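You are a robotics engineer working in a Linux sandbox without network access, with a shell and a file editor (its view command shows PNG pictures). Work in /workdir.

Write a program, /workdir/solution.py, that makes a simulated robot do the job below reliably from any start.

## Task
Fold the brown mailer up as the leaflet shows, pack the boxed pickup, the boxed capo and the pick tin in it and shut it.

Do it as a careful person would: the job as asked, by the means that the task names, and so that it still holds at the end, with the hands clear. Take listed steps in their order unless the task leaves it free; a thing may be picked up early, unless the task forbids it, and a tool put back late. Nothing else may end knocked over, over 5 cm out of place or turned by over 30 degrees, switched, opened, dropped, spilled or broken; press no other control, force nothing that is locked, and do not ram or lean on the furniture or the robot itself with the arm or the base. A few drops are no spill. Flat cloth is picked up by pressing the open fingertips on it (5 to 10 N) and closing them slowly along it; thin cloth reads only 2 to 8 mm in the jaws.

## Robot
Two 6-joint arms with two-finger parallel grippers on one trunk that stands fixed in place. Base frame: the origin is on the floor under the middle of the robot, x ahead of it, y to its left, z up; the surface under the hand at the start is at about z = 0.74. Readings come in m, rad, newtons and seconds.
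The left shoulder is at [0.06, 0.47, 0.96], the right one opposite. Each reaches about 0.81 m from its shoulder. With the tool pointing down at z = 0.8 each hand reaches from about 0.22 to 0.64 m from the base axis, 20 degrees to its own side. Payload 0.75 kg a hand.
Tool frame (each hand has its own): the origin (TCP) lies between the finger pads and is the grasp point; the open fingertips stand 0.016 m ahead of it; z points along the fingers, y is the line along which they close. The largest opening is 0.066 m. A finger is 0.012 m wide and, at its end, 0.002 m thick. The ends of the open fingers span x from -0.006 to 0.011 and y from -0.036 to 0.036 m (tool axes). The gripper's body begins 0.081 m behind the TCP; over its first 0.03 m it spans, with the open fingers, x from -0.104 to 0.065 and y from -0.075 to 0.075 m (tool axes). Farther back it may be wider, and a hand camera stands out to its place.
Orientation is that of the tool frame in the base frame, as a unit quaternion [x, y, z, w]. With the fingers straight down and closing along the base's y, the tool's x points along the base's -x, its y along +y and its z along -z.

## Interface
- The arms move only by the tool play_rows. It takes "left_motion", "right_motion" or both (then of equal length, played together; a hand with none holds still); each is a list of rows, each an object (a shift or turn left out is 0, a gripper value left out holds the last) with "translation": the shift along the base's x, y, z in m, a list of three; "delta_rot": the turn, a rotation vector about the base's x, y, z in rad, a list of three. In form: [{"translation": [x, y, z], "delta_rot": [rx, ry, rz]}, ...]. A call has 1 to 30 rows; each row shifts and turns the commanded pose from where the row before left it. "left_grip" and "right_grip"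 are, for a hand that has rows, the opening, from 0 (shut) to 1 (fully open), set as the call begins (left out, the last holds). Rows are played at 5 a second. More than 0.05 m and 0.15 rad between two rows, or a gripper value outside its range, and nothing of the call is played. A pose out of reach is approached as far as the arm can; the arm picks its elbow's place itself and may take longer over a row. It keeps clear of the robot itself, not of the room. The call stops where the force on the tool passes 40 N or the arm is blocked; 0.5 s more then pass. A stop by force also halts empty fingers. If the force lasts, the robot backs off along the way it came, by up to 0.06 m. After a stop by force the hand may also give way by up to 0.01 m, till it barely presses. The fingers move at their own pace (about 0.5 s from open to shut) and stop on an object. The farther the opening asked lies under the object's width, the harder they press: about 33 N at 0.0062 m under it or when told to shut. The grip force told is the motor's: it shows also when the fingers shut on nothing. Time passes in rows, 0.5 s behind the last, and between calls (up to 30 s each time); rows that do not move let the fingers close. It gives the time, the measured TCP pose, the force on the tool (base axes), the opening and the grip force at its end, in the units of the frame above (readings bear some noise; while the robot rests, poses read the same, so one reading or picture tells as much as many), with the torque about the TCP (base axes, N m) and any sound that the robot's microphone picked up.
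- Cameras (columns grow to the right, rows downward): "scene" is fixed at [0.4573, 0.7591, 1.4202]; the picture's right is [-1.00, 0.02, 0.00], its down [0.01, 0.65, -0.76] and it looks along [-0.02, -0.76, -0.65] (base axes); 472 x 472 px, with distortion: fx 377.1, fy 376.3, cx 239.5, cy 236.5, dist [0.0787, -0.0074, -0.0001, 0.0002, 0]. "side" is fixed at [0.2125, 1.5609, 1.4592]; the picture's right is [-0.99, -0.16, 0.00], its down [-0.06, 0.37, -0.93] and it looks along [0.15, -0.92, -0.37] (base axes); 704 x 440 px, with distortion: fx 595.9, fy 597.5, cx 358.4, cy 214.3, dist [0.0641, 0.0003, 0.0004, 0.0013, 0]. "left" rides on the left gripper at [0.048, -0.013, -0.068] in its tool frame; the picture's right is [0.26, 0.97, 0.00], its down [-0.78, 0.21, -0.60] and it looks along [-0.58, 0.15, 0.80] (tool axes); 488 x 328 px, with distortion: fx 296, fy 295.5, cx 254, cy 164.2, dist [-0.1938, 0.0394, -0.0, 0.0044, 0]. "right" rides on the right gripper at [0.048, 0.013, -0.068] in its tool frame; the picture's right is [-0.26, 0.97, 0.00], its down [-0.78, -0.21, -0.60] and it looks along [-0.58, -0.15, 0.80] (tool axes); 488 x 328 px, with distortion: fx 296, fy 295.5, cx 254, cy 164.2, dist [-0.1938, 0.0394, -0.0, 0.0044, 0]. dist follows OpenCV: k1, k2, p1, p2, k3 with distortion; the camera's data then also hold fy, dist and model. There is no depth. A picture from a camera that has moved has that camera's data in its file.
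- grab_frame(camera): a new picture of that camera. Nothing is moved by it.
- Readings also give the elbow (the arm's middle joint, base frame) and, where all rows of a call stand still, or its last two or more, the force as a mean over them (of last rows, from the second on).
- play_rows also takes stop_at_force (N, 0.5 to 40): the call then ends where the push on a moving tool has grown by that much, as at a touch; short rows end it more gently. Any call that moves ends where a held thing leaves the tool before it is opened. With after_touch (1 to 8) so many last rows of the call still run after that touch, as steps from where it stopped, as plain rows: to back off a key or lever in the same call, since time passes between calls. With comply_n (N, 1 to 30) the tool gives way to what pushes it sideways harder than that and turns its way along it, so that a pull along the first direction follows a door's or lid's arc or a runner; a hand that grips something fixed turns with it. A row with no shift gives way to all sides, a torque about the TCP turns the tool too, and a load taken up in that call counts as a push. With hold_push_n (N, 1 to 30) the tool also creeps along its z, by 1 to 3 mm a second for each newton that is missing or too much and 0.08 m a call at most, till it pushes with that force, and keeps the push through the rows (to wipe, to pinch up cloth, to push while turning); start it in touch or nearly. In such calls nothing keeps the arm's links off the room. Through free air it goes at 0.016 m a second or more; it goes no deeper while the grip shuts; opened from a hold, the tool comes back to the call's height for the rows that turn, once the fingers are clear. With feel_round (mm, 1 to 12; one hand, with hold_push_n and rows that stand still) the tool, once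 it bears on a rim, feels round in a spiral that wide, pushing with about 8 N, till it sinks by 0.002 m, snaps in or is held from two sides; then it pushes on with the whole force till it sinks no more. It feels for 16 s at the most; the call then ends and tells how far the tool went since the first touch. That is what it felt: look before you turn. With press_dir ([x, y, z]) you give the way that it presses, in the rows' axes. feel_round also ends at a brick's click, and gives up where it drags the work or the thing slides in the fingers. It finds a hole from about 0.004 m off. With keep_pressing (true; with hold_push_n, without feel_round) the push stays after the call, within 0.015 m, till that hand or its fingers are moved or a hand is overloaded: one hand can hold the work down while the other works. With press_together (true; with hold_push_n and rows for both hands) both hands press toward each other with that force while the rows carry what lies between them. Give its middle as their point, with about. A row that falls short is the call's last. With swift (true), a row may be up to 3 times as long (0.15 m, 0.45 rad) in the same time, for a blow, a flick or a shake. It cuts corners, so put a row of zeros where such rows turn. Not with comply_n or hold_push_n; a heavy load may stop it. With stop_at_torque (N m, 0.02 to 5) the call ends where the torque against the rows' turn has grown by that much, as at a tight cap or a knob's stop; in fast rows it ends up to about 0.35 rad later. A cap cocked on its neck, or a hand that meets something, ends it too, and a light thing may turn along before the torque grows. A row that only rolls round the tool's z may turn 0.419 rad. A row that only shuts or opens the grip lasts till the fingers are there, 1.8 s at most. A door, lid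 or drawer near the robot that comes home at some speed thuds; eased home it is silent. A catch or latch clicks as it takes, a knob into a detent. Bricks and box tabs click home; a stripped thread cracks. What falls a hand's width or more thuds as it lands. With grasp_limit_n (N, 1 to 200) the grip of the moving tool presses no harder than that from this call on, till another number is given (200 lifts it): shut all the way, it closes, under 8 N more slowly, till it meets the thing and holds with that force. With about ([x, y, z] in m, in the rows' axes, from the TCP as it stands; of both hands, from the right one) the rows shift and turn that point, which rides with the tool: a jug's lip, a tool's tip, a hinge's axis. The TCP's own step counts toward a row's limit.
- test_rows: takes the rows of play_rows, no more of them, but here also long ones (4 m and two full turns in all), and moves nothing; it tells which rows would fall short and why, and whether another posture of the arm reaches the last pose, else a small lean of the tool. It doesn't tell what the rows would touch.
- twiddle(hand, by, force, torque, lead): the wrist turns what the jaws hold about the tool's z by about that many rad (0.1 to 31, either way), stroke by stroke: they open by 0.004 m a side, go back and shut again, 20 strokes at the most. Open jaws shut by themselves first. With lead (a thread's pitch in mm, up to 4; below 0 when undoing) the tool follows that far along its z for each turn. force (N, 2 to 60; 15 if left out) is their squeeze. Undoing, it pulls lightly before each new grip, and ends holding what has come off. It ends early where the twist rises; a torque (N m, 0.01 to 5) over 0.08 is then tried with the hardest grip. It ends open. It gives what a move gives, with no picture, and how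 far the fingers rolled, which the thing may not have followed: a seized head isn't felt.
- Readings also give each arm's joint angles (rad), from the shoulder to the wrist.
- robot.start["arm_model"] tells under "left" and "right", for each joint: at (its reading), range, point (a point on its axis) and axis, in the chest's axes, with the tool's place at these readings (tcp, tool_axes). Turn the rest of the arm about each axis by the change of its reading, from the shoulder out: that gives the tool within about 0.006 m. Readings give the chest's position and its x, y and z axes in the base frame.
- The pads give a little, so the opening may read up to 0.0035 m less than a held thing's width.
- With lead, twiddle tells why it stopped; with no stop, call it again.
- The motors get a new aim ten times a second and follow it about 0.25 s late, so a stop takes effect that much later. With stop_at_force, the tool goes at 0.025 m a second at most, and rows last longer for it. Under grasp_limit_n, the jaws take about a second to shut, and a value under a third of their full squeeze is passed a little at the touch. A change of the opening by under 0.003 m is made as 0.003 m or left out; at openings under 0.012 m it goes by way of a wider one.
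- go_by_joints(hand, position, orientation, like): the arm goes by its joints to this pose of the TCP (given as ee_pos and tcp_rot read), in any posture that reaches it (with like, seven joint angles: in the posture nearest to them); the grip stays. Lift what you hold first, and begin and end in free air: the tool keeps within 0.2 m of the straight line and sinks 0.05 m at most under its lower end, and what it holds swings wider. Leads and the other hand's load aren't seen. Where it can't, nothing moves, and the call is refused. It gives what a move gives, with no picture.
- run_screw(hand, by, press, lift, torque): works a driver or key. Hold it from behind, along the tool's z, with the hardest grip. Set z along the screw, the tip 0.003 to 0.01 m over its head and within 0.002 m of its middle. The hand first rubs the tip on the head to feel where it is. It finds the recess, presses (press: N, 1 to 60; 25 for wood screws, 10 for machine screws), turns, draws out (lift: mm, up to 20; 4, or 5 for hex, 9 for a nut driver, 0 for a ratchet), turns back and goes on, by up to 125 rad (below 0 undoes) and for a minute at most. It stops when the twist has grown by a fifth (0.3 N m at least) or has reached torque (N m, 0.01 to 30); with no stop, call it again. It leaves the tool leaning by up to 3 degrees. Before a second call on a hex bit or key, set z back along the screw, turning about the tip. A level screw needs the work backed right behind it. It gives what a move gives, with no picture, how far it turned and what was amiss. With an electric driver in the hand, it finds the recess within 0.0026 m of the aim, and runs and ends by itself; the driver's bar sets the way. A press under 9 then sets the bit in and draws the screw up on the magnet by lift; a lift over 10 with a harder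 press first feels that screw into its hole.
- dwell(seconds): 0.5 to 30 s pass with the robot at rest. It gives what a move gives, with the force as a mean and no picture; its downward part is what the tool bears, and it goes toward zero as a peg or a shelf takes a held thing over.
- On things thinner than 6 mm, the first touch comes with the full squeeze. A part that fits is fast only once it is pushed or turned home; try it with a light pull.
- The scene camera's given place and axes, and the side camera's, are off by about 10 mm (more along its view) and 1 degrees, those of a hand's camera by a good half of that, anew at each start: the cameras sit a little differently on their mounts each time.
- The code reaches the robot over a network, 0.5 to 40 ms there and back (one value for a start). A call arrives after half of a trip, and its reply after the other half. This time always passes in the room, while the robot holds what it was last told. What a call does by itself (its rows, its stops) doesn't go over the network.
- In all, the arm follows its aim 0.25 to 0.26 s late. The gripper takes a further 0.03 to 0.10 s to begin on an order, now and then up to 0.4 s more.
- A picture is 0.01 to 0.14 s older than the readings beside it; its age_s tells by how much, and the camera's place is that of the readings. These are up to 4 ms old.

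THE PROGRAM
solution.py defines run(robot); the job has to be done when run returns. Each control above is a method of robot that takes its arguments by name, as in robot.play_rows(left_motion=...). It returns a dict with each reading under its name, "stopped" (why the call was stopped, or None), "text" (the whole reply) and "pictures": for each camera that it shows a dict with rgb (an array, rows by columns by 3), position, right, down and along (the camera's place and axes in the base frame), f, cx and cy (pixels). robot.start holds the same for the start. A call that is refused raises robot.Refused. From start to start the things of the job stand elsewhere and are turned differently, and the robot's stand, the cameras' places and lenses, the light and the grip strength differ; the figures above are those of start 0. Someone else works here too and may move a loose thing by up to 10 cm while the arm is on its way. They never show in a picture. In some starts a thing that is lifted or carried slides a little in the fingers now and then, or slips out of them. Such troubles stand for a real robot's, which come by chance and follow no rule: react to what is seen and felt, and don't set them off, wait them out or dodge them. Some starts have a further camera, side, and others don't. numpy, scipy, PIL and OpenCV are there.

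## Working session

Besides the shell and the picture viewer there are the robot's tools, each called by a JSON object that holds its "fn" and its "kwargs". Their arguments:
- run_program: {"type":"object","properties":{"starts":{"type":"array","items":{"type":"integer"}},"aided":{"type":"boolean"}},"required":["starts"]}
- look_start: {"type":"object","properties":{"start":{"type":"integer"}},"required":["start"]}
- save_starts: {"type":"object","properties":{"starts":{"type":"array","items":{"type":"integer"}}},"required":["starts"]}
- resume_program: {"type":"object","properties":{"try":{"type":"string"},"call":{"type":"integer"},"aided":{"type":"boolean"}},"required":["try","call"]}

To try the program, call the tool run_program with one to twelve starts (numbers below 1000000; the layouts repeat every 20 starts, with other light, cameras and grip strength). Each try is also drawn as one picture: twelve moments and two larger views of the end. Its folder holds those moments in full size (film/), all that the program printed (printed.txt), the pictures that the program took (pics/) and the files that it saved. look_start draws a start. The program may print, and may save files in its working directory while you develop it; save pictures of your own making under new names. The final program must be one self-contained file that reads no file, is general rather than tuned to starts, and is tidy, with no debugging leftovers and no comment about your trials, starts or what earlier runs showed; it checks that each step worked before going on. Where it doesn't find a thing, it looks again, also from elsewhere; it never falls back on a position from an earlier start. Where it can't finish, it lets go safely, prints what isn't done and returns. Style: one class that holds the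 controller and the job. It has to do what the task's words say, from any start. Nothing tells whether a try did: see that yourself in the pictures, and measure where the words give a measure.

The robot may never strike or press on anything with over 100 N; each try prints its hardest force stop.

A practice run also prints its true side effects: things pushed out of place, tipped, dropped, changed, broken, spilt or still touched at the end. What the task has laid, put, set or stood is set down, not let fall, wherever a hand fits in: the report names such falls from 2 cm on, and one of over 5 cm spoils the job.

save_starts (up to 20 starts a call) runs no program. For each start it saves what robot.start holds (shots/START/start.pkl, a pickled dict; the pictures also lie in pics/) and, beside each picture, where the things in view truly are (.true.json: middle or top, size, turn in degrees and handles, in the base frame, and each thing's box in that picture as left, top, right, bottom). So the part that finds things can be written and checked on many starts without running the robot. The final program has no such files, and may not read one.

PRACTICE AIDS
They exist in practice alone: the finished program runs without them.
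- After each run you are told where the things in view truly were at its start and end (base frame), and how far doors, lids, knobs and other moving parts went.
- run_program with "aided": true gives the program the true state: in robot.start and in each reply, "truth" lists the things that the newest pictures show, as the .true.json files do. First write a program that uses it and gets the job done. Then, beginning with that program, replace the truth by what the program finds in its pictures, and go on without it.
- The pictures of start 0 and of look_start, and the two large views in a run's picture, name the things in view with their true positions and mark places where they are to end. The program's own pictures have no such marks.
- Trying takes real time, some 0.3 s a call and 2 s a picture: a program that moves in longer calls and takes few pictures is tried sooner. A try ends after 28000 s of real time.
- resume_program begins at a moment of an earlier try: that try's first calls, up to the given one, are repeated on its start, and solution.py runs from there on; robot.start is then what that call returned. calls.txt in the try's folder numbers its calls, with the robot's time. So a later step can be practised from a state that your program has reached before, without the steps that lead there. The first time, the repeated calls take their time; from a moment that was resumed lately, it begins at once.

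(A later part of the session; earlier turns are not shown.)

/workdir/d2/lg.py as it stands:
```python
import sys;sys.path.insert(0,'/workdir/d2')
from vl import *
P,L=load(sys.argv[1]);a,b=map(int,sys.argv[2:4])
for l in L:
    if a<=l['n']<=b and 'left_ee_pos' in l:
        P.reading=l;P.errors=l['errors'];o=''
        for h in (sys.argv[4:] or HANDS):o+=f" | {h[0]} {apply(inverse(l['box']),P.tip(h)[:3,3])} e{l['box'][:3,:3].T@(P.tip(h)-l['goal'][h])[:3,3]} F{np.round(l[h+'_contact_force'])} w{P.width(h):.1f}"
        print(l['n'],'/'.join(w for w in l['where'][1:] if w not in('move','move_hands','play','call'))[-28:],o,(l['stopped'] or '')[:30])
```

```bash
cd /workdir && for s in 400 416; do echo == $s; sed -n '/^CHECK 2 /,/^CHECK 5 /p' runs/070_start$s/out.txt | cut -c1-240 | head -75; done
```

```text
== 400
CHECK 2 274 t=473 [ 286.  210. -108.] RBE=94 LBE=92
279 pinch: box[-1. -1.  1.]  w1.8 e[-2. -2. -1.]
287 look r1 179:0.96 e[-0.1 -0.4 -0.8] d1.2 
295 look l1 137:0.92 e[-0.9 -1.  -0.5] d1.1 
307 look l1 150:1.00 e[-0.7 -1.7 -0.2] d1.1 
    6:1/51/3 13:4/51/2 20:7/51/2 28:11/51/3 33:-0/19/0
341 caught: box[1. 1. 0.]  w66.0 e[-1. -3. -1.]
    6:1/46/3 13:6/46/3 20:9/46/3 28:14/46/3 36:22/20/1
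376 caught: box[ 2.  2. -1.] LT=7 LI=2 w66.0 e[-1. -3. -0.]
    6:11/40/3 13:16/37/2 20:21/32/2 23:23/21/2
410 caught: box[ 2.  3. -1.]  w65.8 e[-1. -2.  0.]
Trouble in creasing the left side wall: the edge did not come up.
TROUBLE 410 the edge did not come up ['left_hook', 'fold_up', 'fold_flat', 'catch_edge']
413 trouble: box[ 2.  3. -1.]  w65.8 e[-1. -2.  0.] w0.0 e[ 6. -2. -0.]
425 look l1 119:0.91 e[ 1.   0.4 -0.8] d1.3 LT=11(9)~1
437 look l1 151:0.93 e[-1.1 -1.3 -0.7] d1.2 
443 up: box[ 3.  2. -0.] LO=11 LT=46 LI=17 w54.1 e[-2. -2. -0.]
445 top: box[ 3.  2. -0.] LO=-0 LT=156 LI=19 w54.1 e[-2. -2.  0.]
448 free: box[ 3.  2. -0.] LT=91 LI=9 w53.8 e[-1. -4.  1.]
452 look l1 200:1.00 e[-1.1 -0.7 -0. ] d1.3 LT=100(91)~0
CHECK 3 455 t=710 [288. 212. -94.] RBE=93 LBE=92 LT=91 LI=9
460 pinch: box[-1.  1.  1.] LBE=96 w1.8 e[-1. -4. -0.]
467 look r1 202:0.93 e[-0.6 -1.  -0.7] d1.4 LT=102(91)~1
475 look l1 128:0.98 e[ 0.1 -0.4 -0.4] d1.0 LT=102(91)~5
487 look r1 162:0.93 e[ 2.1  0.2 -0.5] d1.3 LT=101(91)~5
    6:-0/55/3 13:4/52/2 20:7/52/3 28:13/52/3 36:19/52/3 38:26/27/2
526 caught: box[-2. -1.  2.] RT=10 RI=11 LBE=92 w66.0 e[ 1. -0. -1.]
531 up: box[-2. -1.  2.] RO=12 RT=33 RI=32 w54.3 e[ 4.  5. -2.]
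533 top: box[-2. -1.  2.] RO=-0 RT=147 RI=26 w54.1 e[2. 6. 2.]
536 free: box[-2. -1.  2.] RT=87 RI=15 w54.1 e[1. 2. 1.]
540 look r1 118:0.97 e[ 0.  -0.4 -1.1] d1.2 LT=101(91)~2 RT=100(87)~1
CHECK 4 543 t=836 [296. 230. -92.] RT=87 RBE=93 RI=15 LBE=92 LT=91 LI=8
550 pinch: box[-0. -0.  1.] LBE=97 w1.8 e[-1. -4.  0.]
Trouble in folding the front wall: the arm was stopped: stopped in row 7 (left hand): the arm was blocked; the commanded pose is now the measured one.
TROUBLE 553 the arm was stopped: stopped in row 7 (left hand): the arm was blocked; the commanded pose is now the measured one ['front_wall', 'carry', 'slide', 'move_hands']
556 trouble: box[-78.  57. -64.] tilt1 F=-2 B=10 LBE=94 LT=70 LI=7 w7.3 e[0. 0. 0.] w66.0 e[0. 0. 0.]
570 LOST left 1 [-62.8  71.1 -67.4]
574 LOST left 1 [-62.8  71.1 -67.4]
578 LOST left 1 [-62.8  71.1 -67.4]
582 LOST left 1 [-62.8  71.1 -67.4]
586 LOST left 1 [-62.8  71.1 -67.4]
590 LOST left 1 [-62.8  71.1 -67.4]
Trouble in folding the front wall: the mailer is not to be seen.
TROUBLE 590 the mailer is not to be seen ['look', 'look']
593 trouble: box[-72.  62. -67.] B=-0 LBE=92 LT=72 w66.0 e[-0.  0.  0.] w66.0 e[1. 0. 0.]
603 LOST left 1 [-62.8  71.1 -67.4]
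607 LOST left 1 [-62.8  71.1 -67.4]
611 LOST left 1 [-62.8  71.1 -67.4]
615 LOST left 1 [-62.8  71.1 -67.4]
619 LOST left 1 [-62.8  71.1 -67.4]
623 LOST left 1 [-62.8  71.1 -67.4]
Trouble in folding the front wall: the mailer is not to be seen.
TROUBLE 623 the mailer is not to be seen ['look', 'look']
626 trouble: box[-72.  62. -67.]  w66.0 e[-0.  0.  1.] w66.0 e[-1. -1. -3.]
633 end: box[-72.  62. -67.] 
== 416
CHECK 2 296 t=481 [ 274.  202. -104.] RBE=91 LBE=91
301 pinch: box[ 1. -1.  0.]  w1.9 e[1. 1. 0.]
308 look r1 149:0.97 e[ 0.6  0.6 -1. ] d1.3 
316 look l1 142:1.00 e[ 0.8 -0.1 -0.9] d1.0 
327 look l1 127:0.99 e[ 0.6  0.2 -0.7] d1.0 
    6:1/52/2 13:4/52/3 20:8/52/3 28:12/52/3 30:-0/20/0
359 caught: box[ 2.  0. -0.]  w65.9 e[ 1. -0.  1.]
    6:1/50/3 13:5/48/3 20:9/46/2 28:13/46/3 36:21/20/1
395 caught: box[ 3.  2. -0.] LT=6 LI=3 w65.9 e[0. 1. 0.]
    6:10/40/3 13:14/37/1 20:21/22/2
428 caught: box[ 4.  2. -0.] LT=8 w65.5 e[ 1. -2.  0.]
Trouble in creasing the left side wall: the edge did not come up.
TROUBLE 428 the edge did not come up ['left_hook', 'fold_up', 'fold_flat', 'catch_edge']
431 trouble: box[ 4.  2. -0.]  w65.5 e[ 1. -2.  0.] w0.0 e[ 7. -3. -0.]
443 look l1 139:1.00 e[ 1.4  0.  -0.3] d1.1 LT=12(8)~1
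455 look l1 181:0.99 e[-0.  -0.5 -0. ] d1.2 
461 up: box[3. 1. 0.] LO=14 LT=41 LI=18 w54.0 e[-1. -1.  0.]
463 top: box[3. 1. 0.] LO=-0 LT=156 w53.8 e[-2.  1.  2.]
466 free: box[3. 1. 0.] LT=92 LI=7 w53.6 e[ 1. -1.  1.]
470 look l1 195:1.00 e[-0.7  0.4 -0.6] d1.2 LT=98(92)~0
CHECK 3 473 t=716 [288. 212. -94.] RBE=91 LT=91 LBE=91 LI=7
478 pinch: box[0. 1. 1.] LBE=94 w1.9 e[1. 1. 1.]
485 look r1 203:0.95 e[-0.6  0.7 -1.1] d1.4 LT=98(91)~2
493 look l1 133:1.00 e[-0.3  0.7 -0.9] d1.3 
505 look r1 134:0.99 e[ 0.6  0.9 -1.1] d1.1 
    6:0/48/3 13:5/42/4 20:8/41/2 28:12/41/2 36:21/41/2 38:29/26/2
543 caught: box[-3.  0.  1.] RI=5 RT=10 LBE=91 w65.5 e[ 3.  1. -1.]
548 up: box[-13.   5.   2.] RI=21 RT=34 RO=9 w54.0 e[ 6.  6. -0.]
550 top: box[-13.   5.   2.] RI=12 RT=32 RO=18 w54.7 e[10.  8. -2.]
553 free: box[-13.   5.   2.] RI=8 RT=15 RO=5 w53.6 e[2. 1. 2.]
557 look r1 116:0.95 e[ 1.8  0.9 -0.4] d1.3 RT=32(15)~2
562 look r2 135:0.90 e[ 2.   1.  -0.3] d1.0 RT=29(15)~1
Trouble in creasing the right side wall: the right top panel stands at 29 degrees.
TROUBLE 562 the right top panel stands at 29 degrees ['right_hook', 'fold_up', 'expect']
565 trouble: box[ 1. -2.  0.]  w0.0 e[-10.   2.  -0.] w65.5 e[2. 1. 2.]
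577 look l1 154:0.95 e[ 0.2  0.2 -0.3] d1.1 RT=34(15)~3
582 pinch: box[ 0. -0.  0.]  w1.9 e[1. 0. 1.]
589 look r1 172:0.99 e[-0.1  0.  -0. ] d1.3 RT=33(15)~1
597 look l1 135:0.99 e[-0.1 -0.3 -0. ] d1.1 LT=97(91)~1 RT=33(15)~5
609 look r1 182:0.91 e[ 1.6  1.6 -0.1] d1.5 LT=97(91)~5 RT=28(15)~1
615 up: box[ 1. -2.  0.] RI=18 RT=35 RO=19 w53.8 e[5. 3. 1.]
617 top: box[-12.   3.   1.] RI=12 RT=39 RO=13 w55.7 e[14. 13. -4.]
620 free: box[-12.   3.   2.] RI=8 RT=19 RO=9 w53.6 e[3. 1. 2.]
624 look r1 107:0.82 e[ 1.5  0.8 -1.1] d1.0 LT=97(91)~5 RT=-3(19)~11
628 look r2 80:0.82 e[ 1.7  0.8 -1.1] d0.8 LT=97(91)~5 RT=53(19)~7
632 look r3 136:0.84 e[ 1.6  0.8 -1.1] d0.7 LT=97(91)~5 RT=37(19)~1
636 look r4 122:0.83 e[ 1.4  0.8 -1.1] d0.6 LT=97(91)~5 RT=37(19)~0
640 look r5 159:0.92 e[ 1.4  0.7 -1.1] d0.6 RBE=97(90)~5 RT=38(19)~0
644 look r6 191:0.93 e[ 1.5  0.7 -1.1] d0.5 RBE=98(90)~5 RT=38(19)~0
Trouble in creasing the right side wall: the right top panel stands at 38 degrees.
TROUBLE 644 the right top panel stands at 38 degrees ['right_hook', 'fold_up', 'expect']
647 trouble: box[ 1. -2.  1.]  w0.0 e[-9.  3. -0.] w65.5 e[3. 1. 1.]
659 look l1 168:0.98 e[ 0.1 -0.9 -0. ] d1.2 LT=98(91)~1 RT=38(19)~5
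671 look r1 205:1.00 e[ 2.4  1.9 -0. ] d1.5 LT=97(91)~5 RT=40(19)~1
677 up: box[ 2. -2.  0.] RI=15 RT=33 RO=22 w53.8 e[4. 2. 2.]
679 top: box[-11.   1.   1.] RI=11 RT=39 RO=15 w55.7 e[14. 12. -2.]
682 free: box[-12.   2.   2.] RI=8 RT=19 RO=10 w53.6 e[2. 1. 4.]
686 look r1 174:0.94 e[ 1.2  1.4 -1. ] d1.2 LT=97(91)~5 RT=36(19)~1
Trouble in creasing the right side wall: the right top panel stands at 36 degrees.
TROUBLE 686 the right top panel stands at 36 degrees ['right_hook', 'fold_up', 'expect']
689 trouble: box[ 1. -1.  1.]  w0.0 e[-8.  3. -0.] w65.5 e[ 1. -0.  6.]
698 end: box[-2. -3.  0.] 
```

```bash
cd /workdir && for s in runs/069_start*; do echo $s $(sed -n '/^CHECK 2 /,/^CHECK 4 /p' $s/out.txt | grep -E "caught|up:|top:|free:" | sed -E 's/^[0-9]+ //; s/box\[ *(-?[0-9]+)\..*\] ([A-Z])/b\1 \2/; s/ w[0-9.]+ e\[.*//; s/(L|R)BE=[0-9]+//g' | tr '\n' '|') | cut -c6-330; done; echo; for s in runs/070_start*; do echo $s $(sed -n '/^CHECK 2 /,/^CHECK 4 /p' $s/out.txt | grep -E "caught|up:|top:|free:" | sed -E 's/^[0-9]+ //; s/box\[ *(-?[0-9]+)\..*\] ([A-Z])/b\1 \2/; s/ w[0-9.]+ e\[.*//; s/(L|R)BE=[0-9]+//g' | tr '\n' '|') | cut -c6-330; done
```

```text
069_start302 caught: b2 LT=8 LI=4|up: b2 LO=9 LT=50 LI=16|top: b2 LO=-0 LT=154|free: b2 LT=90 LI=7|caught: b-2 RI=6 RT=4|up: b-9 RI=30 RT=28 RO=11|top: b-9 RI=27 RT=146 RO=-0|free: b-9 RI=14 RT=86|
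069_start303 caught: b2 LI=4 LT=7|up: b2 LO=11 LI=21 LT=44|top: b2 LO=-0 LI=18 LT=154|free: b2 LI=9 LT=91|caught: b-1 RI=8 RT=8|up: b-2 RI=26 RT=38 RO=11|top: b-2 RI=22 RT=149 RO=-0|free: b-2 RI=12 RT=88|
069_start304 caught: b3 LT=9 LI=5|up: b3 LO=9 LT=48 LI=20|top: b3 LO=-0 LT=152 LI=18|free: b3 LT=90 LI=9|caught: b-0 RI=8 RT=10|up: b-1 RI=26 RO=8 RT=43|top: b-1 RI=24 RO=-0 RT=148|free: b-1 RI=12 RT=87|
069_start305 caught: b3 LT=8 LI=7|up: b3 LO=12 LT=38 LI=25|top: b3 LO=-0 LT=148 LI=21|free: b3 LT=87 LI=11|caught: b-3 RI=8 RT=10|up: b-4 RI=24 RO=11 RT=40|top: b-4 RI=21 RO=-0 RT=149|free: b-4 RI=11 RT=88|
069_start307 caught: b4 LT=11 LI=3|up: b4 LO=11 LT=47 LI=16|top: b4 LO=-0 LT=156 LI=14|free: b4 LT=92 LI=6|caught: b1 RT=8 RI=2|up: b-4 RO=11 RT=46 RI=16|top: b-4 RO=-0 RT=157 RI=13|free: b-4 RT=92 RI=5|
069_start309 caught: b3 |caught: b4 LI=4 LT=6|up: b4 LO=13 LI=21 LT=41|top: b4 LO=-0 LI=18 LT=153|free: b4 LI=9 LT=90|caught: b-4 RT=11 RI=10|up: b-4 RO=13 RT=35 RI=28|top: b-4 RO=-0 RT=149 RI=24|free: b-4 RT=88 RI=13|
069_start310 caught: b3 LT=8 LI=4|up: b3 LO=14 LT=42 LI=18|top: b3 LO=-0 LT=156 LI=15|free: b3 LT=92 LI=7|caught: b1 RT=6 RI=9|up: b0 RO=14 RT=32 RI=31|top: b0 RO=-0 RT=146 RI=27|free: b0 RT=86 RI=15|
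069_start311 caught: b2 LT=7 LI=4|up: b3 LO=12 LT=43 LI=21|top: b3 LO=-0 LT=152 LI=18|free: b3 LT=90 LI=9|caught: b1 RI=6 RT=7|up: b-1 RO=9 RI=26 RT=43|top: b-1 RO=-0 RI=22 RT=148|free: b-1 RI=12 RT=87|
069_start313 caught: b3 LT=7 LI=3|up: b3 LO=10 LT=46 LI=18|top: b3 LO=-0 LT=156 LI=15|free: b3 LT=92 LI=7|caught: b-1 RI=5 RT=8|up: b-4 RI=22 RO=10 RT=42|top: b-4 RI=19 RO=-0 RT=152|free: b-4 RI=10 RT=90|
069_start316 caught: box[ 1. 1. -0.] |caught: b2 LT=8 LI=2|up: b2 LO=11 LT=47 LI=15|top: b2 LO=-0 LT=156|free: b2 LT=92 LI=6|caught: box[1. 0. 1.] |caught: b-1 RT=9 RI=18|up: b-1 RO=11 RT=26 RI=43|top: b-1 RO=-0 RT=29 RI=143|free: b-1 RT=14 RI=85|
069_start318 caught: b4 LT=10 LI=6|up: b4 LO=10 LT=46 LI=22|top: b4 LO=-0 LT=152 LI=19|free: b4 LT=90 LI=10|caught: b1 RT=7 RI=10|up: b1 RO=10 RT=31 RI=36|top: b1 RO=-0 RT=138 RI=34|free: b1 RT=82 RI=18|
069_start319 caught: b3 LT=10 LI=3|up: b4 LO=9 LT=50 LI=16|top: b4 LO=-0 LT=156 LI=14|free: b3 LT=92 LI=6|caught: b-0 RT=7 RI=6|up: b-6 RO=9 RT=37 RI=27|top: b-6 RO=-0 RT=147 RI=23|free: b-6 RT=87 RI=12|

070_start400 caught: box[1. 1. 0.] |caught: b2 LT=7 LI=2|caught: box[ 2. 3. -1.] |up: b3 LO=11 LT=46 LI=17|top: b3 LO=-0 LT=156 LI=19|free: b3 LT=91 LI=9|caught: b-2 RT=10 RI=11 |up: b-2 RO=12 RT=33 RI=32|top: b-2 RO=-0 RT=147 RI=26|free: b-2 RT=87 RI=15|
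070_start401 caught: b5 LT=9 LI=4|up: b8 LT=50 LI=25|top: b8 LT=149 LI=20|free: b8 LT=88 LI=11|caught: b-6 RT=8 RI=9|up: b-3 RO=10 RT=35 RI=31|top: b-3 RO=-0 RT=146 RI=25|free: b-3 RT=86 RI=14|
070_start402 caught: b3 |caught: b4 LT=10 LI=6|up: b6 LO=7 LT=43 LI=23|top: b6 LO=-0 LT=153 LI=18|free: b6 LT=90 LI=10|caught: box[-2. 1. 0.] |caught: box[-4. 2. 1.] |caught: box[-5. 2. 1.] |caught: b-0 RI=3 RT=9|up: b-13 RO=6 RI=18 RT=44|top: b-13 RO=-0 RI=13 RT=152|free: b-13 RI=6 RT=91|
070_start404 caught: b2 LT=8 LI=3|up: b5 LO=3 LT=53 LI=19|top: b5 LO=-0 LT=156 LI=15|free: b5 LT=92 LI=8|caught: b0 RT=7 RI=6|up: b-12 RO=8 RT=27 RI=31 |top: b-12 RO=-0 RT=148 RI=24|free: b-12 RT=87 RI=14|
070_start406 caught: b1 LI=5 LT=7|up: b3 LO=4 LI=27 LT=46|top: b3 LO=-0 LI=22 LT=151|free: b3 LI=12 LT=89|caught: b-1 RI=6 RT=8|
070_start408 caught: b0 LT=10 LI=6|up: b1 LO=9 LT=45 LI=22|top: b1 LO=-0 LT=153 LI=18|free: b1 LT=90 LI=9|caught: b-3 RT=8 RI=4|up: b-11 RO=9 RT=40 RI=19|top: b-11 RO=-0 RT=156 RI=14|free: b-11 RT=92 RI=7|
070_start409 caught: b5 LI=3 LT=9|up: b10 LO=8 LI=17 LT=47|top: b10 LO=-0 LI=14 LT=155|free: b10 LI=7 LT=92|caught: b-5 RT=8 RI=4|up: b-15 RO=8 RT=38 RI=21 |top: b-15 RO=-0 RT=140 RI=17|free: b-15 RT=83 RI=9|
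070_start412 caught: b4 LT=8 LI=5|up: b7 LO=11 LT=40 LI=21|top: b7 LO=-0 LT=154 LI=17|free: b7 LT=91 LI=9|caught: b-1 RT=10 RI=14|up: b-1 RO=12 RT=28 RI=36|top: b-1 RO=-0 RT=146 RI=30|free: b-1 RT=86 RI=18|
070_start414 caught: b1 LT=9 LI=6|up: b2 LT=52 LI=22 LO=4|top: b2 LT=153 LI=18 LO=-0|free: b2 LT=90 LI=10|caught: box[-3. 1. 1.] |caught: b-5 RI=9 RT=7|up: b1 RI=34 RT=31 RO=11 |top: b1 RI=27 RT=149 RO=-0|free: b1 RI=16 RT=88|
070_start415 caught: box[2. 1. 0.] |caught: b3 LT=6 LI=10|up: b4 LO=6 LT=28 LI=41|top: b4 LO=-0 LT=142 LI=35|free: b4 LT=84 LI=20|caught: b1 RT=10 RI=16|up: b1 RO=10 RT=28 RI=38|top: b1 RO=-0 RT=144 RI=32|free: b1 RT=85 RI=19|
070_start416 caught: box[ 2. 0. -0.] |caught: b3 LT=6 LI=3|caught: b4 LT=8|up: b3 LO=14 LT=41 LI=18|top: b3 LO=-0 LT=156|free: b3 LT=92 LI=7|caught: b-3 RI=5 RT=10 |up: b-13 RI=21 RT=34 RO=9|top: b-13 RI=12 RT=32 RO=18|free: b-13 RI=8 RT=15 RO=5|up: b1 RI=18 RT=35 RO=19|top: b-12 RI=12 RT=39 RO=13|free: b-12 RI=8 RT=19 RO=9
070_start417 caught: b4 LT=7 LI=4|up: b7 LT=51 LI=23|top: b7 LT=155 LI=18|free: b7 LT=91 LI=10|caught: b-1 RT=8 RI=4|up: b-14 RO=8 RT=35 RI=21|top: b-14 RO=-0 RT=141 RI=17|free: b-14 RT=84 RI=9|
```

```bash
cd /workdir && grep -h -B1 "caught" runs/070_start*/out.txt runs/069_start*/out.txt | grep -v "^--" | paste - - | sed -E 's/ +/ /g; s/ w6[0-9.]+ e.*//' | grep -E " (2[89]|3[0-9]):" | cut -c1-170
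```

```text
 6:8/42/2 13:18/39/3 20:25/39/3 28:33/38/2 30:36/36/2	199 caught: box[-3. 2. -1.] LBE=14
 6:3/60/2 13:14/55/3 20:27/52/4 28:33/52/4 30:37/52/5	257 caught: box[ 0. -3. 1.] RBE=13
 6:1/51/3 13:4/51/2 20:7/51/2 28:11/51/3 33:-0/19/0	341 caught: box[1. 1. 0.]
 6:1/46/3 13:6/46/3 20:9/46/3 28:14/46/3 36:22/20/1	376 caught: box[ 2. 2. -1.] LT=7 LI=2
 6:-0/55/3 13:4/52/2 20:7/52/3 28:13/52/3 36:19/52/3 38:26/27/2	526 caught: box[-2. -1. 2.] RT=10 RI=11 LBE=92
 6:5/50/4 13:14/47/2 20:27/44/3 28:33/44/3 30:39/44/4	262 caught: box[-3. -1. 0.] RBE=14
 6:1/46/2 13:4/47/3 20:7/47/3 28:12/47/3 36:16/47/3 40:28/40/2	347 caught: box[ 5. 1. -1.] LT=9 LI=4
 6:0/48/3 13:4/42/3 20:8/42/3 28:15/42/3 36:23/36/3 43:23/36/3 46:23/36/2	417 caught: box[-6. 1. 1.] RT=8 RI=9
 6:7/39/3 13:17/35/3 20:24/35/2 28:32/35/2 30:35/32/2	203 caught: box[ 0. 3. -1.] LBE=14
 6:2/52/2 13:16/47/4 20:24/46/3 28:31/46/3 30:36/46/2	266 caught: box[-2. 0. 0.] RBE=12
 6:1/48/2 13:4/48/2 20:7/48/3 28:10/48/2 36:-0/21/0	355 caught: box[ 3. 2. -1.] LBE=90
 6:1/43/3 13:5/43/3 20:8/43/3 28:14/43/3 36:24/35/3 43:26/35/2 46:28/35/2	393 caught: box[ 4. 3. -1.] LT=10 LI=6
 6:0/55/2 13:4/48/3 20:8/48/3 28:12/48/3 33:-0/19/0	458 caught: box[-2. 1. 0.]
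 6:0/58/3 13:4/52/3 20:8/53/3 28:14/52/3 36:20/52/2 38:29/46/3	590 caught: box[-0. -1. -0.] RI=3 RT=9
 6:6/43/2 13:16/40/2 20:24/36/2 28:32/33/2	192 caught: box[ 2. 1. -0.] LBE=11
 6:4/52/2 13:13/47/2 20:31/44/3 28:33/44/3 30:35/44/3	251 caught: box[-1. -0. 1.] RBE=12
 6:0/52/3 13:4/52/3 20:7/52/3 28:12/52/2 36:17/52/3 40:27/45/1	339 caught: box[ 2. -0. -1.] LT=8 LI=3
 6:0/54/3 13:4/54/2 20:8/52/3 28:15/52/3 36:23/52/2 38:24/50/2	402 caught: box[0. 1. 0.] RT=7 RI=6
 6:8/36/2 13:15/33/2 20:25/30/3 28:33/30/2 30:35/30/3	177 caught: box[ 1. 1. -1.] LBE=12
 6:4/54/4 13:15/48/3 20:25/48/2 28:33/48/3 30:36/48/3	237 caught: box[ 0. -4. 1.] RBE=13
 6:0/52/2 13:4/52/3 20:8/52/2 28:13/52/3 36:18/52/2 40:24/48/2	322 caught: box[1. 1. 0.] LI=5 LT=7
 6:0/53/2 13:4/49/2 20:8/49/3 28:14/49/3 36:21/49/2 38:25/42/2	388 caught: box[-1. -2. 1.] RI=6 RT=8
 6:3/50/3 13:15/46/3 20:34/43/4 28:36/41/3 30:39/41/3	254 caught: box[-2. 0. 2.] RBE=15
 6:1/56/3 13:4/56/2 20:7/56/2 28:11/56/3 36:16/56/3 40:27/42/3	345 caught: box[ 0. 3. -1.] LT=10 LI=6
 6:0/52/3 13:4/48/2 20:8/48/3 28:13/49/3 36:22/48/2 38:26/43/2	410 caught: box[-3. -2. 1.] RT=8 RI=4
 6:10/41/3 13:16/41/2 20:24/41/2 28:34/37/2	203 caught: box[-0. 1. -1.] LBE=12
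 6:4/52/4 13:15/49/2 20:25/49/3 28:33/49/2 30:38/47/3	266 caught: box[-1. -1. 1.] RBE=15
 6:1/50/3 13:5/50/3 20:8/50/3 28:12/51/3 36:17/50/2 40:28/45/2	349 caught: box[ 5. 2. -1.] LI=3 LT=9
 6:0/51/3 13:5/42/4 20:9/42/3 28:13/42/2 36:22/42/3 38:25/38/2	416 caught: box[-5. 0. -0.] RT=8 RI=4
 6:5/50/3 13:17/46/3 20:26/46/3 28:33/47/3 30:37/47/3	281 caught: box[-1. 1. 1.] RBE=12
 6:1/52/2 13:4/50/3 20:7/50/2 28:10/50/3 36:15/50/3 40:26/34/2	364 caught: box[4. 1. 0.] LT=8 LI=5
 6:0/51/3 13:4/48/3 20:8/48/2 28:13/48/3 36:22/48/3 43:27/21/2	433 caught: box[-1. -0. 0.] RT=10 RI=14
 6:10/42/3 13:15/38/3 20:25/35/3 28:32/35/2 30:35/35/3	198 caught: box[-2. 1. -1.] LBE=12
 6:4/50/3 13:17/44/3 20:25/44/6 28:33/44/2 30:36/44/2	255 caught: box[-0. -1. 1.] RBE=12
 6:1/55/2 13:4/52/2 20:8/52/3 28:11/52/2 36:16/52/3 40:26/40/2	342 caught: box[ 1. 1. -1.] LT=9 LI=6
 6:0/48/2 13:6/40/3 20:8/40/2 28:15/40/3 33:1/21/0	406 caught: box[-3. 1. 1.]
 6:2/40/3 13:8/36/3 20:13/36/3 28:16/36/3 36:21/36/2 38:22/27/3	445 caught: box[-5. 1. 1.] RI=9 RT=7
 6:6/43/2 13:16/40/2 20:24/37/2 28:32/37/3 30:35/34/2	197 caught: box[ 1. 1. -1.] LBE=14
 6:4/49/3 13:16/46/4 20:24/45/2 28:33/45/3 30:36/45/3	256 caught: box[-0. 1. 1.] RBE=12
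 6:1/52/3 13:4/52/2 20:8/52/2 28:12/52/2 36:-1/20/0	337 caught: box[2. 1. 0.]
 6:1/50/3 13:6/46/3 20:10/46/3 28:14/46/3 36:19/40/2 43:20/38/3	375 caught: box[ 3. 2. -1.] LT=6 LI=10
 6:0/56/2 13:4/50/3 20:8/50/2 28:14/50/3 36:22/50/2 40:25/20/2	447 caught: box[1. 1. 1.] RT=10 RI=16
 6:7/41/2 13:16/38/3 20:24/38/2 28:32/38/2 30:36/35/3	217 caught: box[ 1. 0. -0.] LBE=14
 6:4/48/2 13:15/45/3 20:24/43/4 28:32/43/2 30:37/43/3	276 caught: box[-1. -1. 1.] RBE=13
 6:1/52/2 13:4/52/3 20:8/52/3 28:12/52/3 30:-0/20/0	359 caught: box[ 2. 0. -0.]
 6:1/50/3 13:5/48/3 20:9/46/2 28:13/46/3 36:21/20/1	395 caught: box[ 3. 2. -0.] LT=6 LI=3
 6:0/48/3 13:5/42/4 20:8/41/2 28:12/41/2 36:21/41/2 38:29/26/2	543 caught: box[-3. 0. 1.] RI=5 RT=10 LBE=91
 6:6/37/2 13:16/34/2 20:24/31/2 28:31/31/2 30:34/31/3	202 caught: box[ 1. 2. -1.] LBE=11
 6:6/46/4 13:16/45/3 20:28/42/3 28:33/42/3 30:34/42/2	262 caught: box[-1. 2. -0.] RBE=12
 6:0/50/3 13:4/46/3 20:7/46/2 28:12/46/3 36:17/46/3 40:25/40/3	352 caught: box[ 4. 2. -1.] LT=7 LBE=92 LI=4
 6:0/48/2 13:4/45/2 20:7/45/2 28:13/45/2 36:21/45/2 38:26/38/2	418 caught: box[-1. 2. -0.] RT=8 RI=4
 6:6/44/2 13:16/38/2 20:25/36/3 28:32/36/3 30:33/36/2	196 caught: box[ 0. 1. -1.] LBE=12
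 6:5/46/3 13:15/42/3 20:23/39/3 28:35/39/4 30:38/39/3	262 caught: box[-3. 0. 0.] RBE=13
 6:1/52/2 13:4/52/2 20:6/52/2 28:11/52/3 36:15/52/3 40:26/45/2	353 caught: box[ 2. 3. -2.] LBE=90 LT=8 LI=4
 6:1/42/4 13:5/39/2 20:8/39/2 28:13/39/3 36:18/38/2 38:19/36/2	421 caught: box[-2. 2. -0.] RI=6 RT=4
 6:7/42/3 13:15/42/2 20:23/39/3 28:31/39/2 30:10/19/0	217 caught: box[-0. 2. -1.] LBE=10
 6:4/51/3 13:16/44/3 20:25/44/2 28:33/44/3 30:36/44/3	275 caught: box[-2. -2. -0.] RBE=13
 6:1/49/3 13:4/49/3 20:8/49/3 28:12/49/3 36:20/49/2 38:24/42/2	363 caught: box[ 2. 0. -1.] LBE=92 LI=4 LT=7
 6:0/52/4 13:5/49/4 20:8/49/3 28:14/49/3 36:21/49/2 40:26/42/2	430 caught: box[-1. 1. 0.] RI=8 RT=8
 6:6/40/3 13:16/36/3 20:24/34/3 28:31/34/2 30:34/32/2	194 caught: box[ 1. 1. -0.] LBE=13
 6:3/49/3 13:18/46/4 20:25/44/4 28:32/44/3 30:36/44/3	254 caught: box[-1. 0. 1.] RBE=13
 6:1/51/2 13:4/49/4 20:8/48/2 28:12/49/3 36:17/48/3 40:26/42/2	336 caught: box[ 3. -1. -0.] LT=9 LI=5
 6:0/52/3 13:4/52/3 20:7/52/3 28:14/52/3 36:22/52/3 43:27/50/2 46:27/50/2	401 caught: box[-0. -0. 1.] RI=8 RT=10
 6:8/42/3 13:16/38/2 20:23/36/2 28:30/36/3 30:11/19/0	202 caught: box[ 0. 1. -0.] LBE=11
 6:5/54/3 13:15/50/2 20:25/50/3 28:32/50/3 30:38/47/2	262 caught: box[-1. -2. 1.] RBE=16
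 6:1/52/3 13:4/52/3 20:8/52/3 28:13/52/4 36:20/52/3 40:24/38/2	351 caught: box[ 3. 1. -0.] LT=8 LI=7
 6:0/54/3 13:4/51/3 20:8/51/3 28:11/51/3 36:19/51/3 38:28/33/2	419 caught: box[-3. -1. 1.] RI=8 RT=10
 6:8/40/3 13:15/40/3 20:24/37/2 28:31/37/2 30:35/35/2	198 caught: box[-0. 1. -1.] LBE=14
 6:4/56/2 13:16/49/3 20:26/49/3 28:33/47/2	257 caught: box[-0. -1. 0.] RBE=12
 6:0/52/2 13:4/50/2 20:8/50/3 28:12/49/3 36:16/50/3 40:30/36/2	343 caught: box[ 4. 3. -1.] LBE=90 LT=11 LI=3
 6:0/53/3 13:4/52/3 20:8/53/3 28:13/52/3 36:22/52/2 38:28/49/2	406 caught: box[ 1. -1. -0.] RT=8 RI=2
 6:6/48/2 13:16/46/3 20:23/42/3 28:32/42/3 30:34/42/2	201 caught: box[-2. 3. -2.] LBE=12
 6:5/58/3 13:16/56/4 20:23/55/3 28:34/52/2	260 caught: box[-2. -2. 0.] RBE=13
 6:0/55/3 13:4/54/2 20:7/55/2 28:12/55/2 36:-0/20/0	347 caught: box[ 3. 1. -1.] LBE=91
 6:0/51/3 13:5/48/3 20:8/48/3 28:15/48/3 36:21/48/2 38:22/44/2	382 caught: box[ 4. 1. -1.] LI=4 LT=6
 6:0/56/3 13:5/50/3 20:8/50/3 28:13/50/3 36:21/50/2 40:29/28/3	452 caught: box[-4. -0. 1.] RT=11 RI=10
 6:8/41/2 13:16/41/3 20:24/38/3 28:33/38/2 30:35/38/2	213 caught: box[ 1. 1. -1.] LBE=12
 6:1/52/3 13:5/52/3 20:7/52/2 28:12/52/3 36:16/52/3 40:26/45/3	441 caught: box[ 3. 1. -1.] LT=8 LI=4
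 6:0/52/3 13:4/52/3 20:9/52/3 28:15/52/2 36:21/49/3 43:22/49/3 46:22/49/3	508 caught: box[ 1. 0. -0.] RT=6 RI=9
 6:7/42/2 13:16/38/3 20:24/38/2 28:34/36/2	176 caught: box[ 0. 1. -0.] LBE=13
 6:4/55/3 13:15/50/4 20:25/48/5 28:34/48/4 30:37/48/4	237 caught: box[-1. -1. 1.] RBE=14
 6:1/54/2 13:4/51/3 20:8/51/3 28:13/51/3 36:18/51/3 38:25/43/2	320 caught: box[ 2. 1. -0.] LT=7 LI=4
 6:0/56/2 13:4/53/2 20:9/53/3 28:14/53/3 36:22/53/2 38:24/49/2	383 caught: box[ 1. -1. 1.] RI=6 RT=7
 6:8/34/3 13:16/33/2 20:25/33/2 28:32/33/2 30:35/33/2	203 caught: box[ 1. -1. -0.] LBE=12
 6:3/51/3 13:18/45/3 20:22/45/3 28:34/44/3 30:35/45/4	265 caught: box[-2. -1. 1.] RBE=12
 6:1/48/3 13:4/47/3 20:8/47/3 28:13/47/3 36:20/47/3 38:24/44/2	348 caught: box[ 3. 2. -1.] LT=7 LI=3
 6:0/53/3 13:4/53/3 20:8/53/4 28:13/53/3 36:19/53/2 38:26/44/2	413 caught: box[-1. 1. 0.] RI=5 RT=8
 6:8/39/3 13:16/39/2 20:26/35/2 28:34/35/2 30:35/35/2	214 caught: box[-1. 0. -1.] LBE=12
 6:5/50/2 13:18/43/4 20:29/43/4 28:33/43/3 30:38/43/3	272 caught: box[-2. -0. 1.] RBE=13
 6:2/50/2 13:4/50/3 20:8/50/3 28:12/50/2 36:-0/21/0	351 caught: box[ 1. 1. -0.]
 6:1/48/3 13:6/44/3 20:10/44/3 28:14/44/3 36:24/42/2 38:25/40/2	388 caught: box[ 2. 1. -0.] LT=8 LI=2
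 6:0/53/3 13:4/52/2 20:8/53/3 28:13/53/3 33:-0/21/0	450 caught: box[1. 0. 1.]
 6:0/52/4 13:6/49/3 20:9/49/3 28:15/49/2 36:23/46/2 43:23/20/2	491 caught: box[-1. 1. 1.] RT=9 RI=18
 6:6/41/2 13:15/38/2 20:25/36/2 28:10/19/0	195 caught: box[ 1. 1. -1.] LBE=10
 6:5/49/3 13:16/46/3 20:32/42/3 28:32/42/4 30:38/42/4	253 caught: box[1. 1. 0.] RBE=14
 6:0/54/2 13:4/54/2 20:7/54/3 28:12/54/3 36:15/54/3 40:27/39/3	342 caught: box[ 4. 1. -1.] LT=10 LI=6
 6:0/51/3 13:5/47/3 20:9/47/3 28:15/47/3 36:21/47/3 43:22/47/2 46:22/47/2	409 caught: box[1. 1. 0.] RT=7 RI=10
 6:7/35/3 13:16/35/2 20:24/35/2 28:33/31/2	194 caught: box[ 2. 1. -0.] LBE=12
 6:3/54/3 13:16/48/3 20:26/44/4 28:33/45/4 30:38/44/3	254 caught: box[1. 1. 0.] RBE=13
 6:1/51/3 13:4/51/2 20:8/52/2 28:12/52/3 36:16/52/2 40:28/44/2	338 caught: box[ 3. 1. -0.] LBE=90 LT=10 LI=3
 6:0/50/3 13:5/43/4 20:11/43/3 28:14/43/3 36:22/42/3 38:24/37/3	404 caught: box[-0. 1. 0.] RT=7 RI=6
```

```bash
cd /workdir && python d2/lg.py 070_start406 386 392 | cut -c1-260; python d2/lg.py 070_start404 400 406 | cut -c1-260; python d2/lg.py 070_start404 455 462 | cut -c1-260;  python d2/lg.py 069_start304 402 408 | cut -c1-260; python d2/lg.py 070_start400 549 555 | cut -c1-260; grep -o "stopped in row[^;]*" runs/070_start400/out.txt | head -2
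```

```text
386 fold_up/fold_flat/catch_edge  | l [-40.3  -2.6   4.4] e[-1.2  0.2 -0.5] F[-2.  0. 24.] w0.0 | r [203.3  -0.7  56.3] e[ 4.5 -0.7  2.6] F[ 1.  2. -4.] w65.8 
387 fold_up/fold_flat/catch_edge  | l [-40.3  -2.6   4.4] e[-1.2  0.2 -0.5] F[-2.  0. 24.] w0.0 | r [223.7  -2.   24.7] e[ 0.2 -2.   1.6] F[2. 2. 5.] w65.8 
389 right_hook/fold_up/fold_flat  | l [-40.3  -2.6   4.4] e[-1.2  0.2 -0.5] F[-3.  1. 24.] w0.0 | r [240.3  -1.2  12.9] e[ 0.8 -1.2  0.9] F[ -5. -10.   2.] w53.8 
390 right_hook/fold_up/fold_flat  | l [-40.3  -2.6   4.4] e[-1.2  0.2 -0.5] F[-2.  0. 24.] w0.0 | r [226.3  -2.4   7.1] e[ 1.5 -2.4  1.2] F[ -6. -11.   4.] w53.8 
391 /fold_up/fold_flat/push_over  | l [-46.8   1.9   6.5] e[-7.7  4.7  1.6] F[1. 0. 4.] w0.0 | r [196.9   7.3  25.1] e[ 46.2   7.3 -13.3] F[3. 8. 0.] w53.8 stopped in row 23 (left hand):
400 fold_up/fold_flat/catch_edge  | l [-42.2  -2.6   2.9] e[-1.2 -0.6 -0.6] F[-1.  0. 25.] w0.0 | r [203.5   3.1  55.8] e[4.7 3.1 2.1] F[-0. -1. -0.] w66.0 
401 fold_up/fold_flat/catch_edge  | l [-42.2  -2.6   3. ] e[-1.2 -0.6 -0.5] F[-2.  1. 25.] w0.0 | r [223.5   1.4  25.1] e[0.1 1.4 2. ] F[1. 2. 5.] w66.0 
403 right_hook/fold_up/fold_flat  | l [-42.2  -2.6   3. ] e[-1.2 -0.6 -0.5] F[-0.  0. 24.] w0.0 | r [240.8   1.1  13. ] e[1.3 1.1 1. ] F[ -6. -12.   2.] w54.1 
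404 right_hook/fold_up/fold_flat  | l [-42.2  -2.6   3. ] e[-1.2 -0.6 -0.5] F[-2.  0. 23.] w0.0 | r [227.4   1.9   7. ] e[2.6 1.9 1.2] F[ -6. -13.   3.] w54.1 
405 /fold_up/fold_flat/push_over  | l [-53.2   1.2   3.7] e[-12.2   3.3   0.2] F[-1.  1.  4.] w0.0 | r [191.7  16.4  26.9] e[ 40.9  16.4 -11.5] F[ 4.  7. -1.] w58.7 stopped in row 29 (right hand)
455 ook/fold_up/fold_flat/travel  | l [-41.8  -5.9   4.5] e[-1.2 -0.6 -0.5] F[ 2. -3. 20.] w0.0 | r [238.9  -0.1 110. ] e[ 0.5 -0.1  0. ] F[ 8. 14. -3.] w66.0 
456 ook/fold_up/fold_flat/travel  | l [-41.9  -5.9   4.5] e[-1.3 -0.6 -0.5] F[ 1. -3. 21.] w0.0 | r [239.6  -0.4  20.5] e[ 1.2 -0.4  0.3] F[2. 3. 4.] w53.9 
457 right_hook/fold_up/fold_flat  | l [-41.9  -5.9   4.5] e[-1.3 -0.6 -0.5] F[ 1. -4. 20.] w0.0 | r [225.2  -0.1  12.3] e[ 0.8 -0.1 -0.5] F[ -6. -13.   3.] w53.9 
458 /fold_up/fold_flat/push_over  | l [-50.3  -3.8   4.4] e[-9.6  1.4 -0.5] F[ 1.  6. 26.] w0.0 | r [172.    6.3  33.2] e[21.3  6.3 -5.2] F[ -6. -18.   3.] w54.2 
459 /fold_up/fold_flat/push_over  | l [-50.4  -3.8   4.4] e[-9.7  1.4 -0.5] F[ 0.  5. 25.] w0.0 | r [154.6   3.6  36.9] e[ 3.9  3.6 -1.5] F[ -9. -22.   2.] w54.2 
461 /fold_up/fold_flat/push_over  | l [-50.3  -3.8   4.4] e[-9.6  1.4 -0.5] F[-0.  6. 26.] w0.0 | r [116.1   3.1  22.2] e[2.  3.1 2.3] F[ -4. -13.   7.] w54.1 
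402 right_hook/fold_up/fold_flat  | l [-43.3  -2.2   2.7] e[-4.5 -1.3 -0.3] F[-2.  0. 21.] w0.0 | r [248.    1.   12.2] e[-0.5  1.   1.5] F[ -6. -11.   3.] w36.1 
403 right_hook/fold_up/fold_flat  | l [-43.4  -2.2   2.7] e[-4.6 -1.3 -0.3] F[-1. -0. 20.] w0.0 | r [234.1   1.8   5.6] e[0.4 1.8 1.1] F[ -5. -13.   4.] w35.9 
404 /fold_up/fold_flat/push_over  | l [-44.8  -1.5   2.5] e[-6.  -0.6 -0.6] F[-2.  1. 21.] w0.0 | r [187.1   4.6  47.8] e[24.9  4.6 -7.2] F[ -7. -18.   3.] w36.7 
405 /fold_up/fold_flat/push_over  | l [-44.8  -1.5   2.5] e[-6.  -0.6 -0.6] F[-1.  1. 20.] w0.0 | r [165.    3.3  55. ] e[2.9 3.3 0. ] F[ -7. -19.   2.] w36.5 
407 /fold_up/fold_flat/push_over  | l [-44.7  -1.5   2.6] e[-5.9 -0.6 -0.5] F[-1.  1. 21.] w0.0 | r [106.    2.8  21.2] e[1.1 2.8 0.7] F[ -5. -16.   5.] w36.1 
549 front_wall/hold_ear/pinch  | l [-96.5  92.5  33.4] e[-0.8 -3.5  0.2] F[ 5. -2.  6.] w1.8 | r [509.5  75.8 190.4] e[2.5 0.2 0.4] F[ 6.  4. -3.] w66.0 
551 front_wall/pitch  | l [-95.1  86.4  60. ] e[ 0.7 -3.9 -0.6] F[10. -5. -5.] w1.8 | r [509.9  75.9 190.6] e[2.9 0.3 0.6] F[ 6.  5. -1.] w66.0 
552 front_wall/carry/slide  | l [-100.5   83.5   58.5] e[-4.8 -6.8 -2.1] F[ 7. -3. -5.] w7.3 | r [ 387.7 -296.6  190.8] e[ 2.5 -1.9  0.8] F[ 4.  3. -0.] w66.0 
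553 front_wall/carry/slide  | l [-45.1 179.6  66.2] e[50.6 89.4  5.5] F[-1.  5. -1.] w7.3 | r [  44.1 -427.1  190.7] e[ 0.6 -3.   0.7] F[5. 2. 2.] w66.0 stopped in row 7 (left hand): 
stopped in row 7 (left hand): the arm was blocked
stopped in row 7 (left hand): the arm was blocked
```

```bash
cd /workdir && cat d2/sheet.py; python d2/sheet.py 070_start400 554,555,556,591,592,593
```

```text
import sys,pickle,cv2,numpy as np,glob
run=sorted(glob.glob(f'/workdir/runs/{sys.argv[1]}*'))[0]
L=pickle.load(open(run+'/log.pkl','rb'))['log']
P=[(f"{l['n']} {l.get('tag','')}",)+l['pic']+(l['box'],l['n']) for l in L if 'pic' in l]
if len(sys.argv)<3:print([(p[0],p[1][:2]) for p in P]);sys.exit()
N=[int(i) for i in sys.argv[2].split(',')] if ':' not in sys.argv[2] else range(*map(int,sys.argv[2].split(':')))
sel=[p for p in P if p[4] in N]
sys.path.insert(0,'/workdir/dev');from vis0 import proj
out=[];W,H=480,340;span=float(sys.argv[3]) if len(sys.argv)>3 else .55
for tag,c,p,box,_ in sel:
    im=(p['rgb'] if p['rgb'].ndim==3 else cv2.imdecode(p['rgb'],1))[...,::-1]
    if c in('left','right'):im=cv2.resize(cv2.rotate(im,cv2.ROTATE_180),(W,322));im=np.vstack([im,np.zeros((H-322,W,3),np.uint8)])
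    else:
        ce=box[:3,3]/1000+box[:3,1]*.03+[0,0,.06]
        u=proj(p,ce);k=W/(span*p['f']/np.linalg.norm(ce-p['position']))
        im=cv2.warpAffine(im,np.array([[k,0,W/2-k*u[0]],[0,k,H/2-k*u[1]]]),(W,H),flags=cv2.INTER_CUBIC)
    im=(255*(im/255.)**.75).astype(np.uint8);cv2.putText(im,f'{tag} {c}',(4,H-6),0,.55,(0,255,255),2);out.append(im)
n=min(3 if len(out)in(5,6,9) else 4,len(out))
while len(out)%n:out.append(out[0]*0)
cv2.imwrite('/workdir/tmp/a.png',np.vstack([np.hstack(out[i:i+n]) for i in range(0,len(out),n)]))
```

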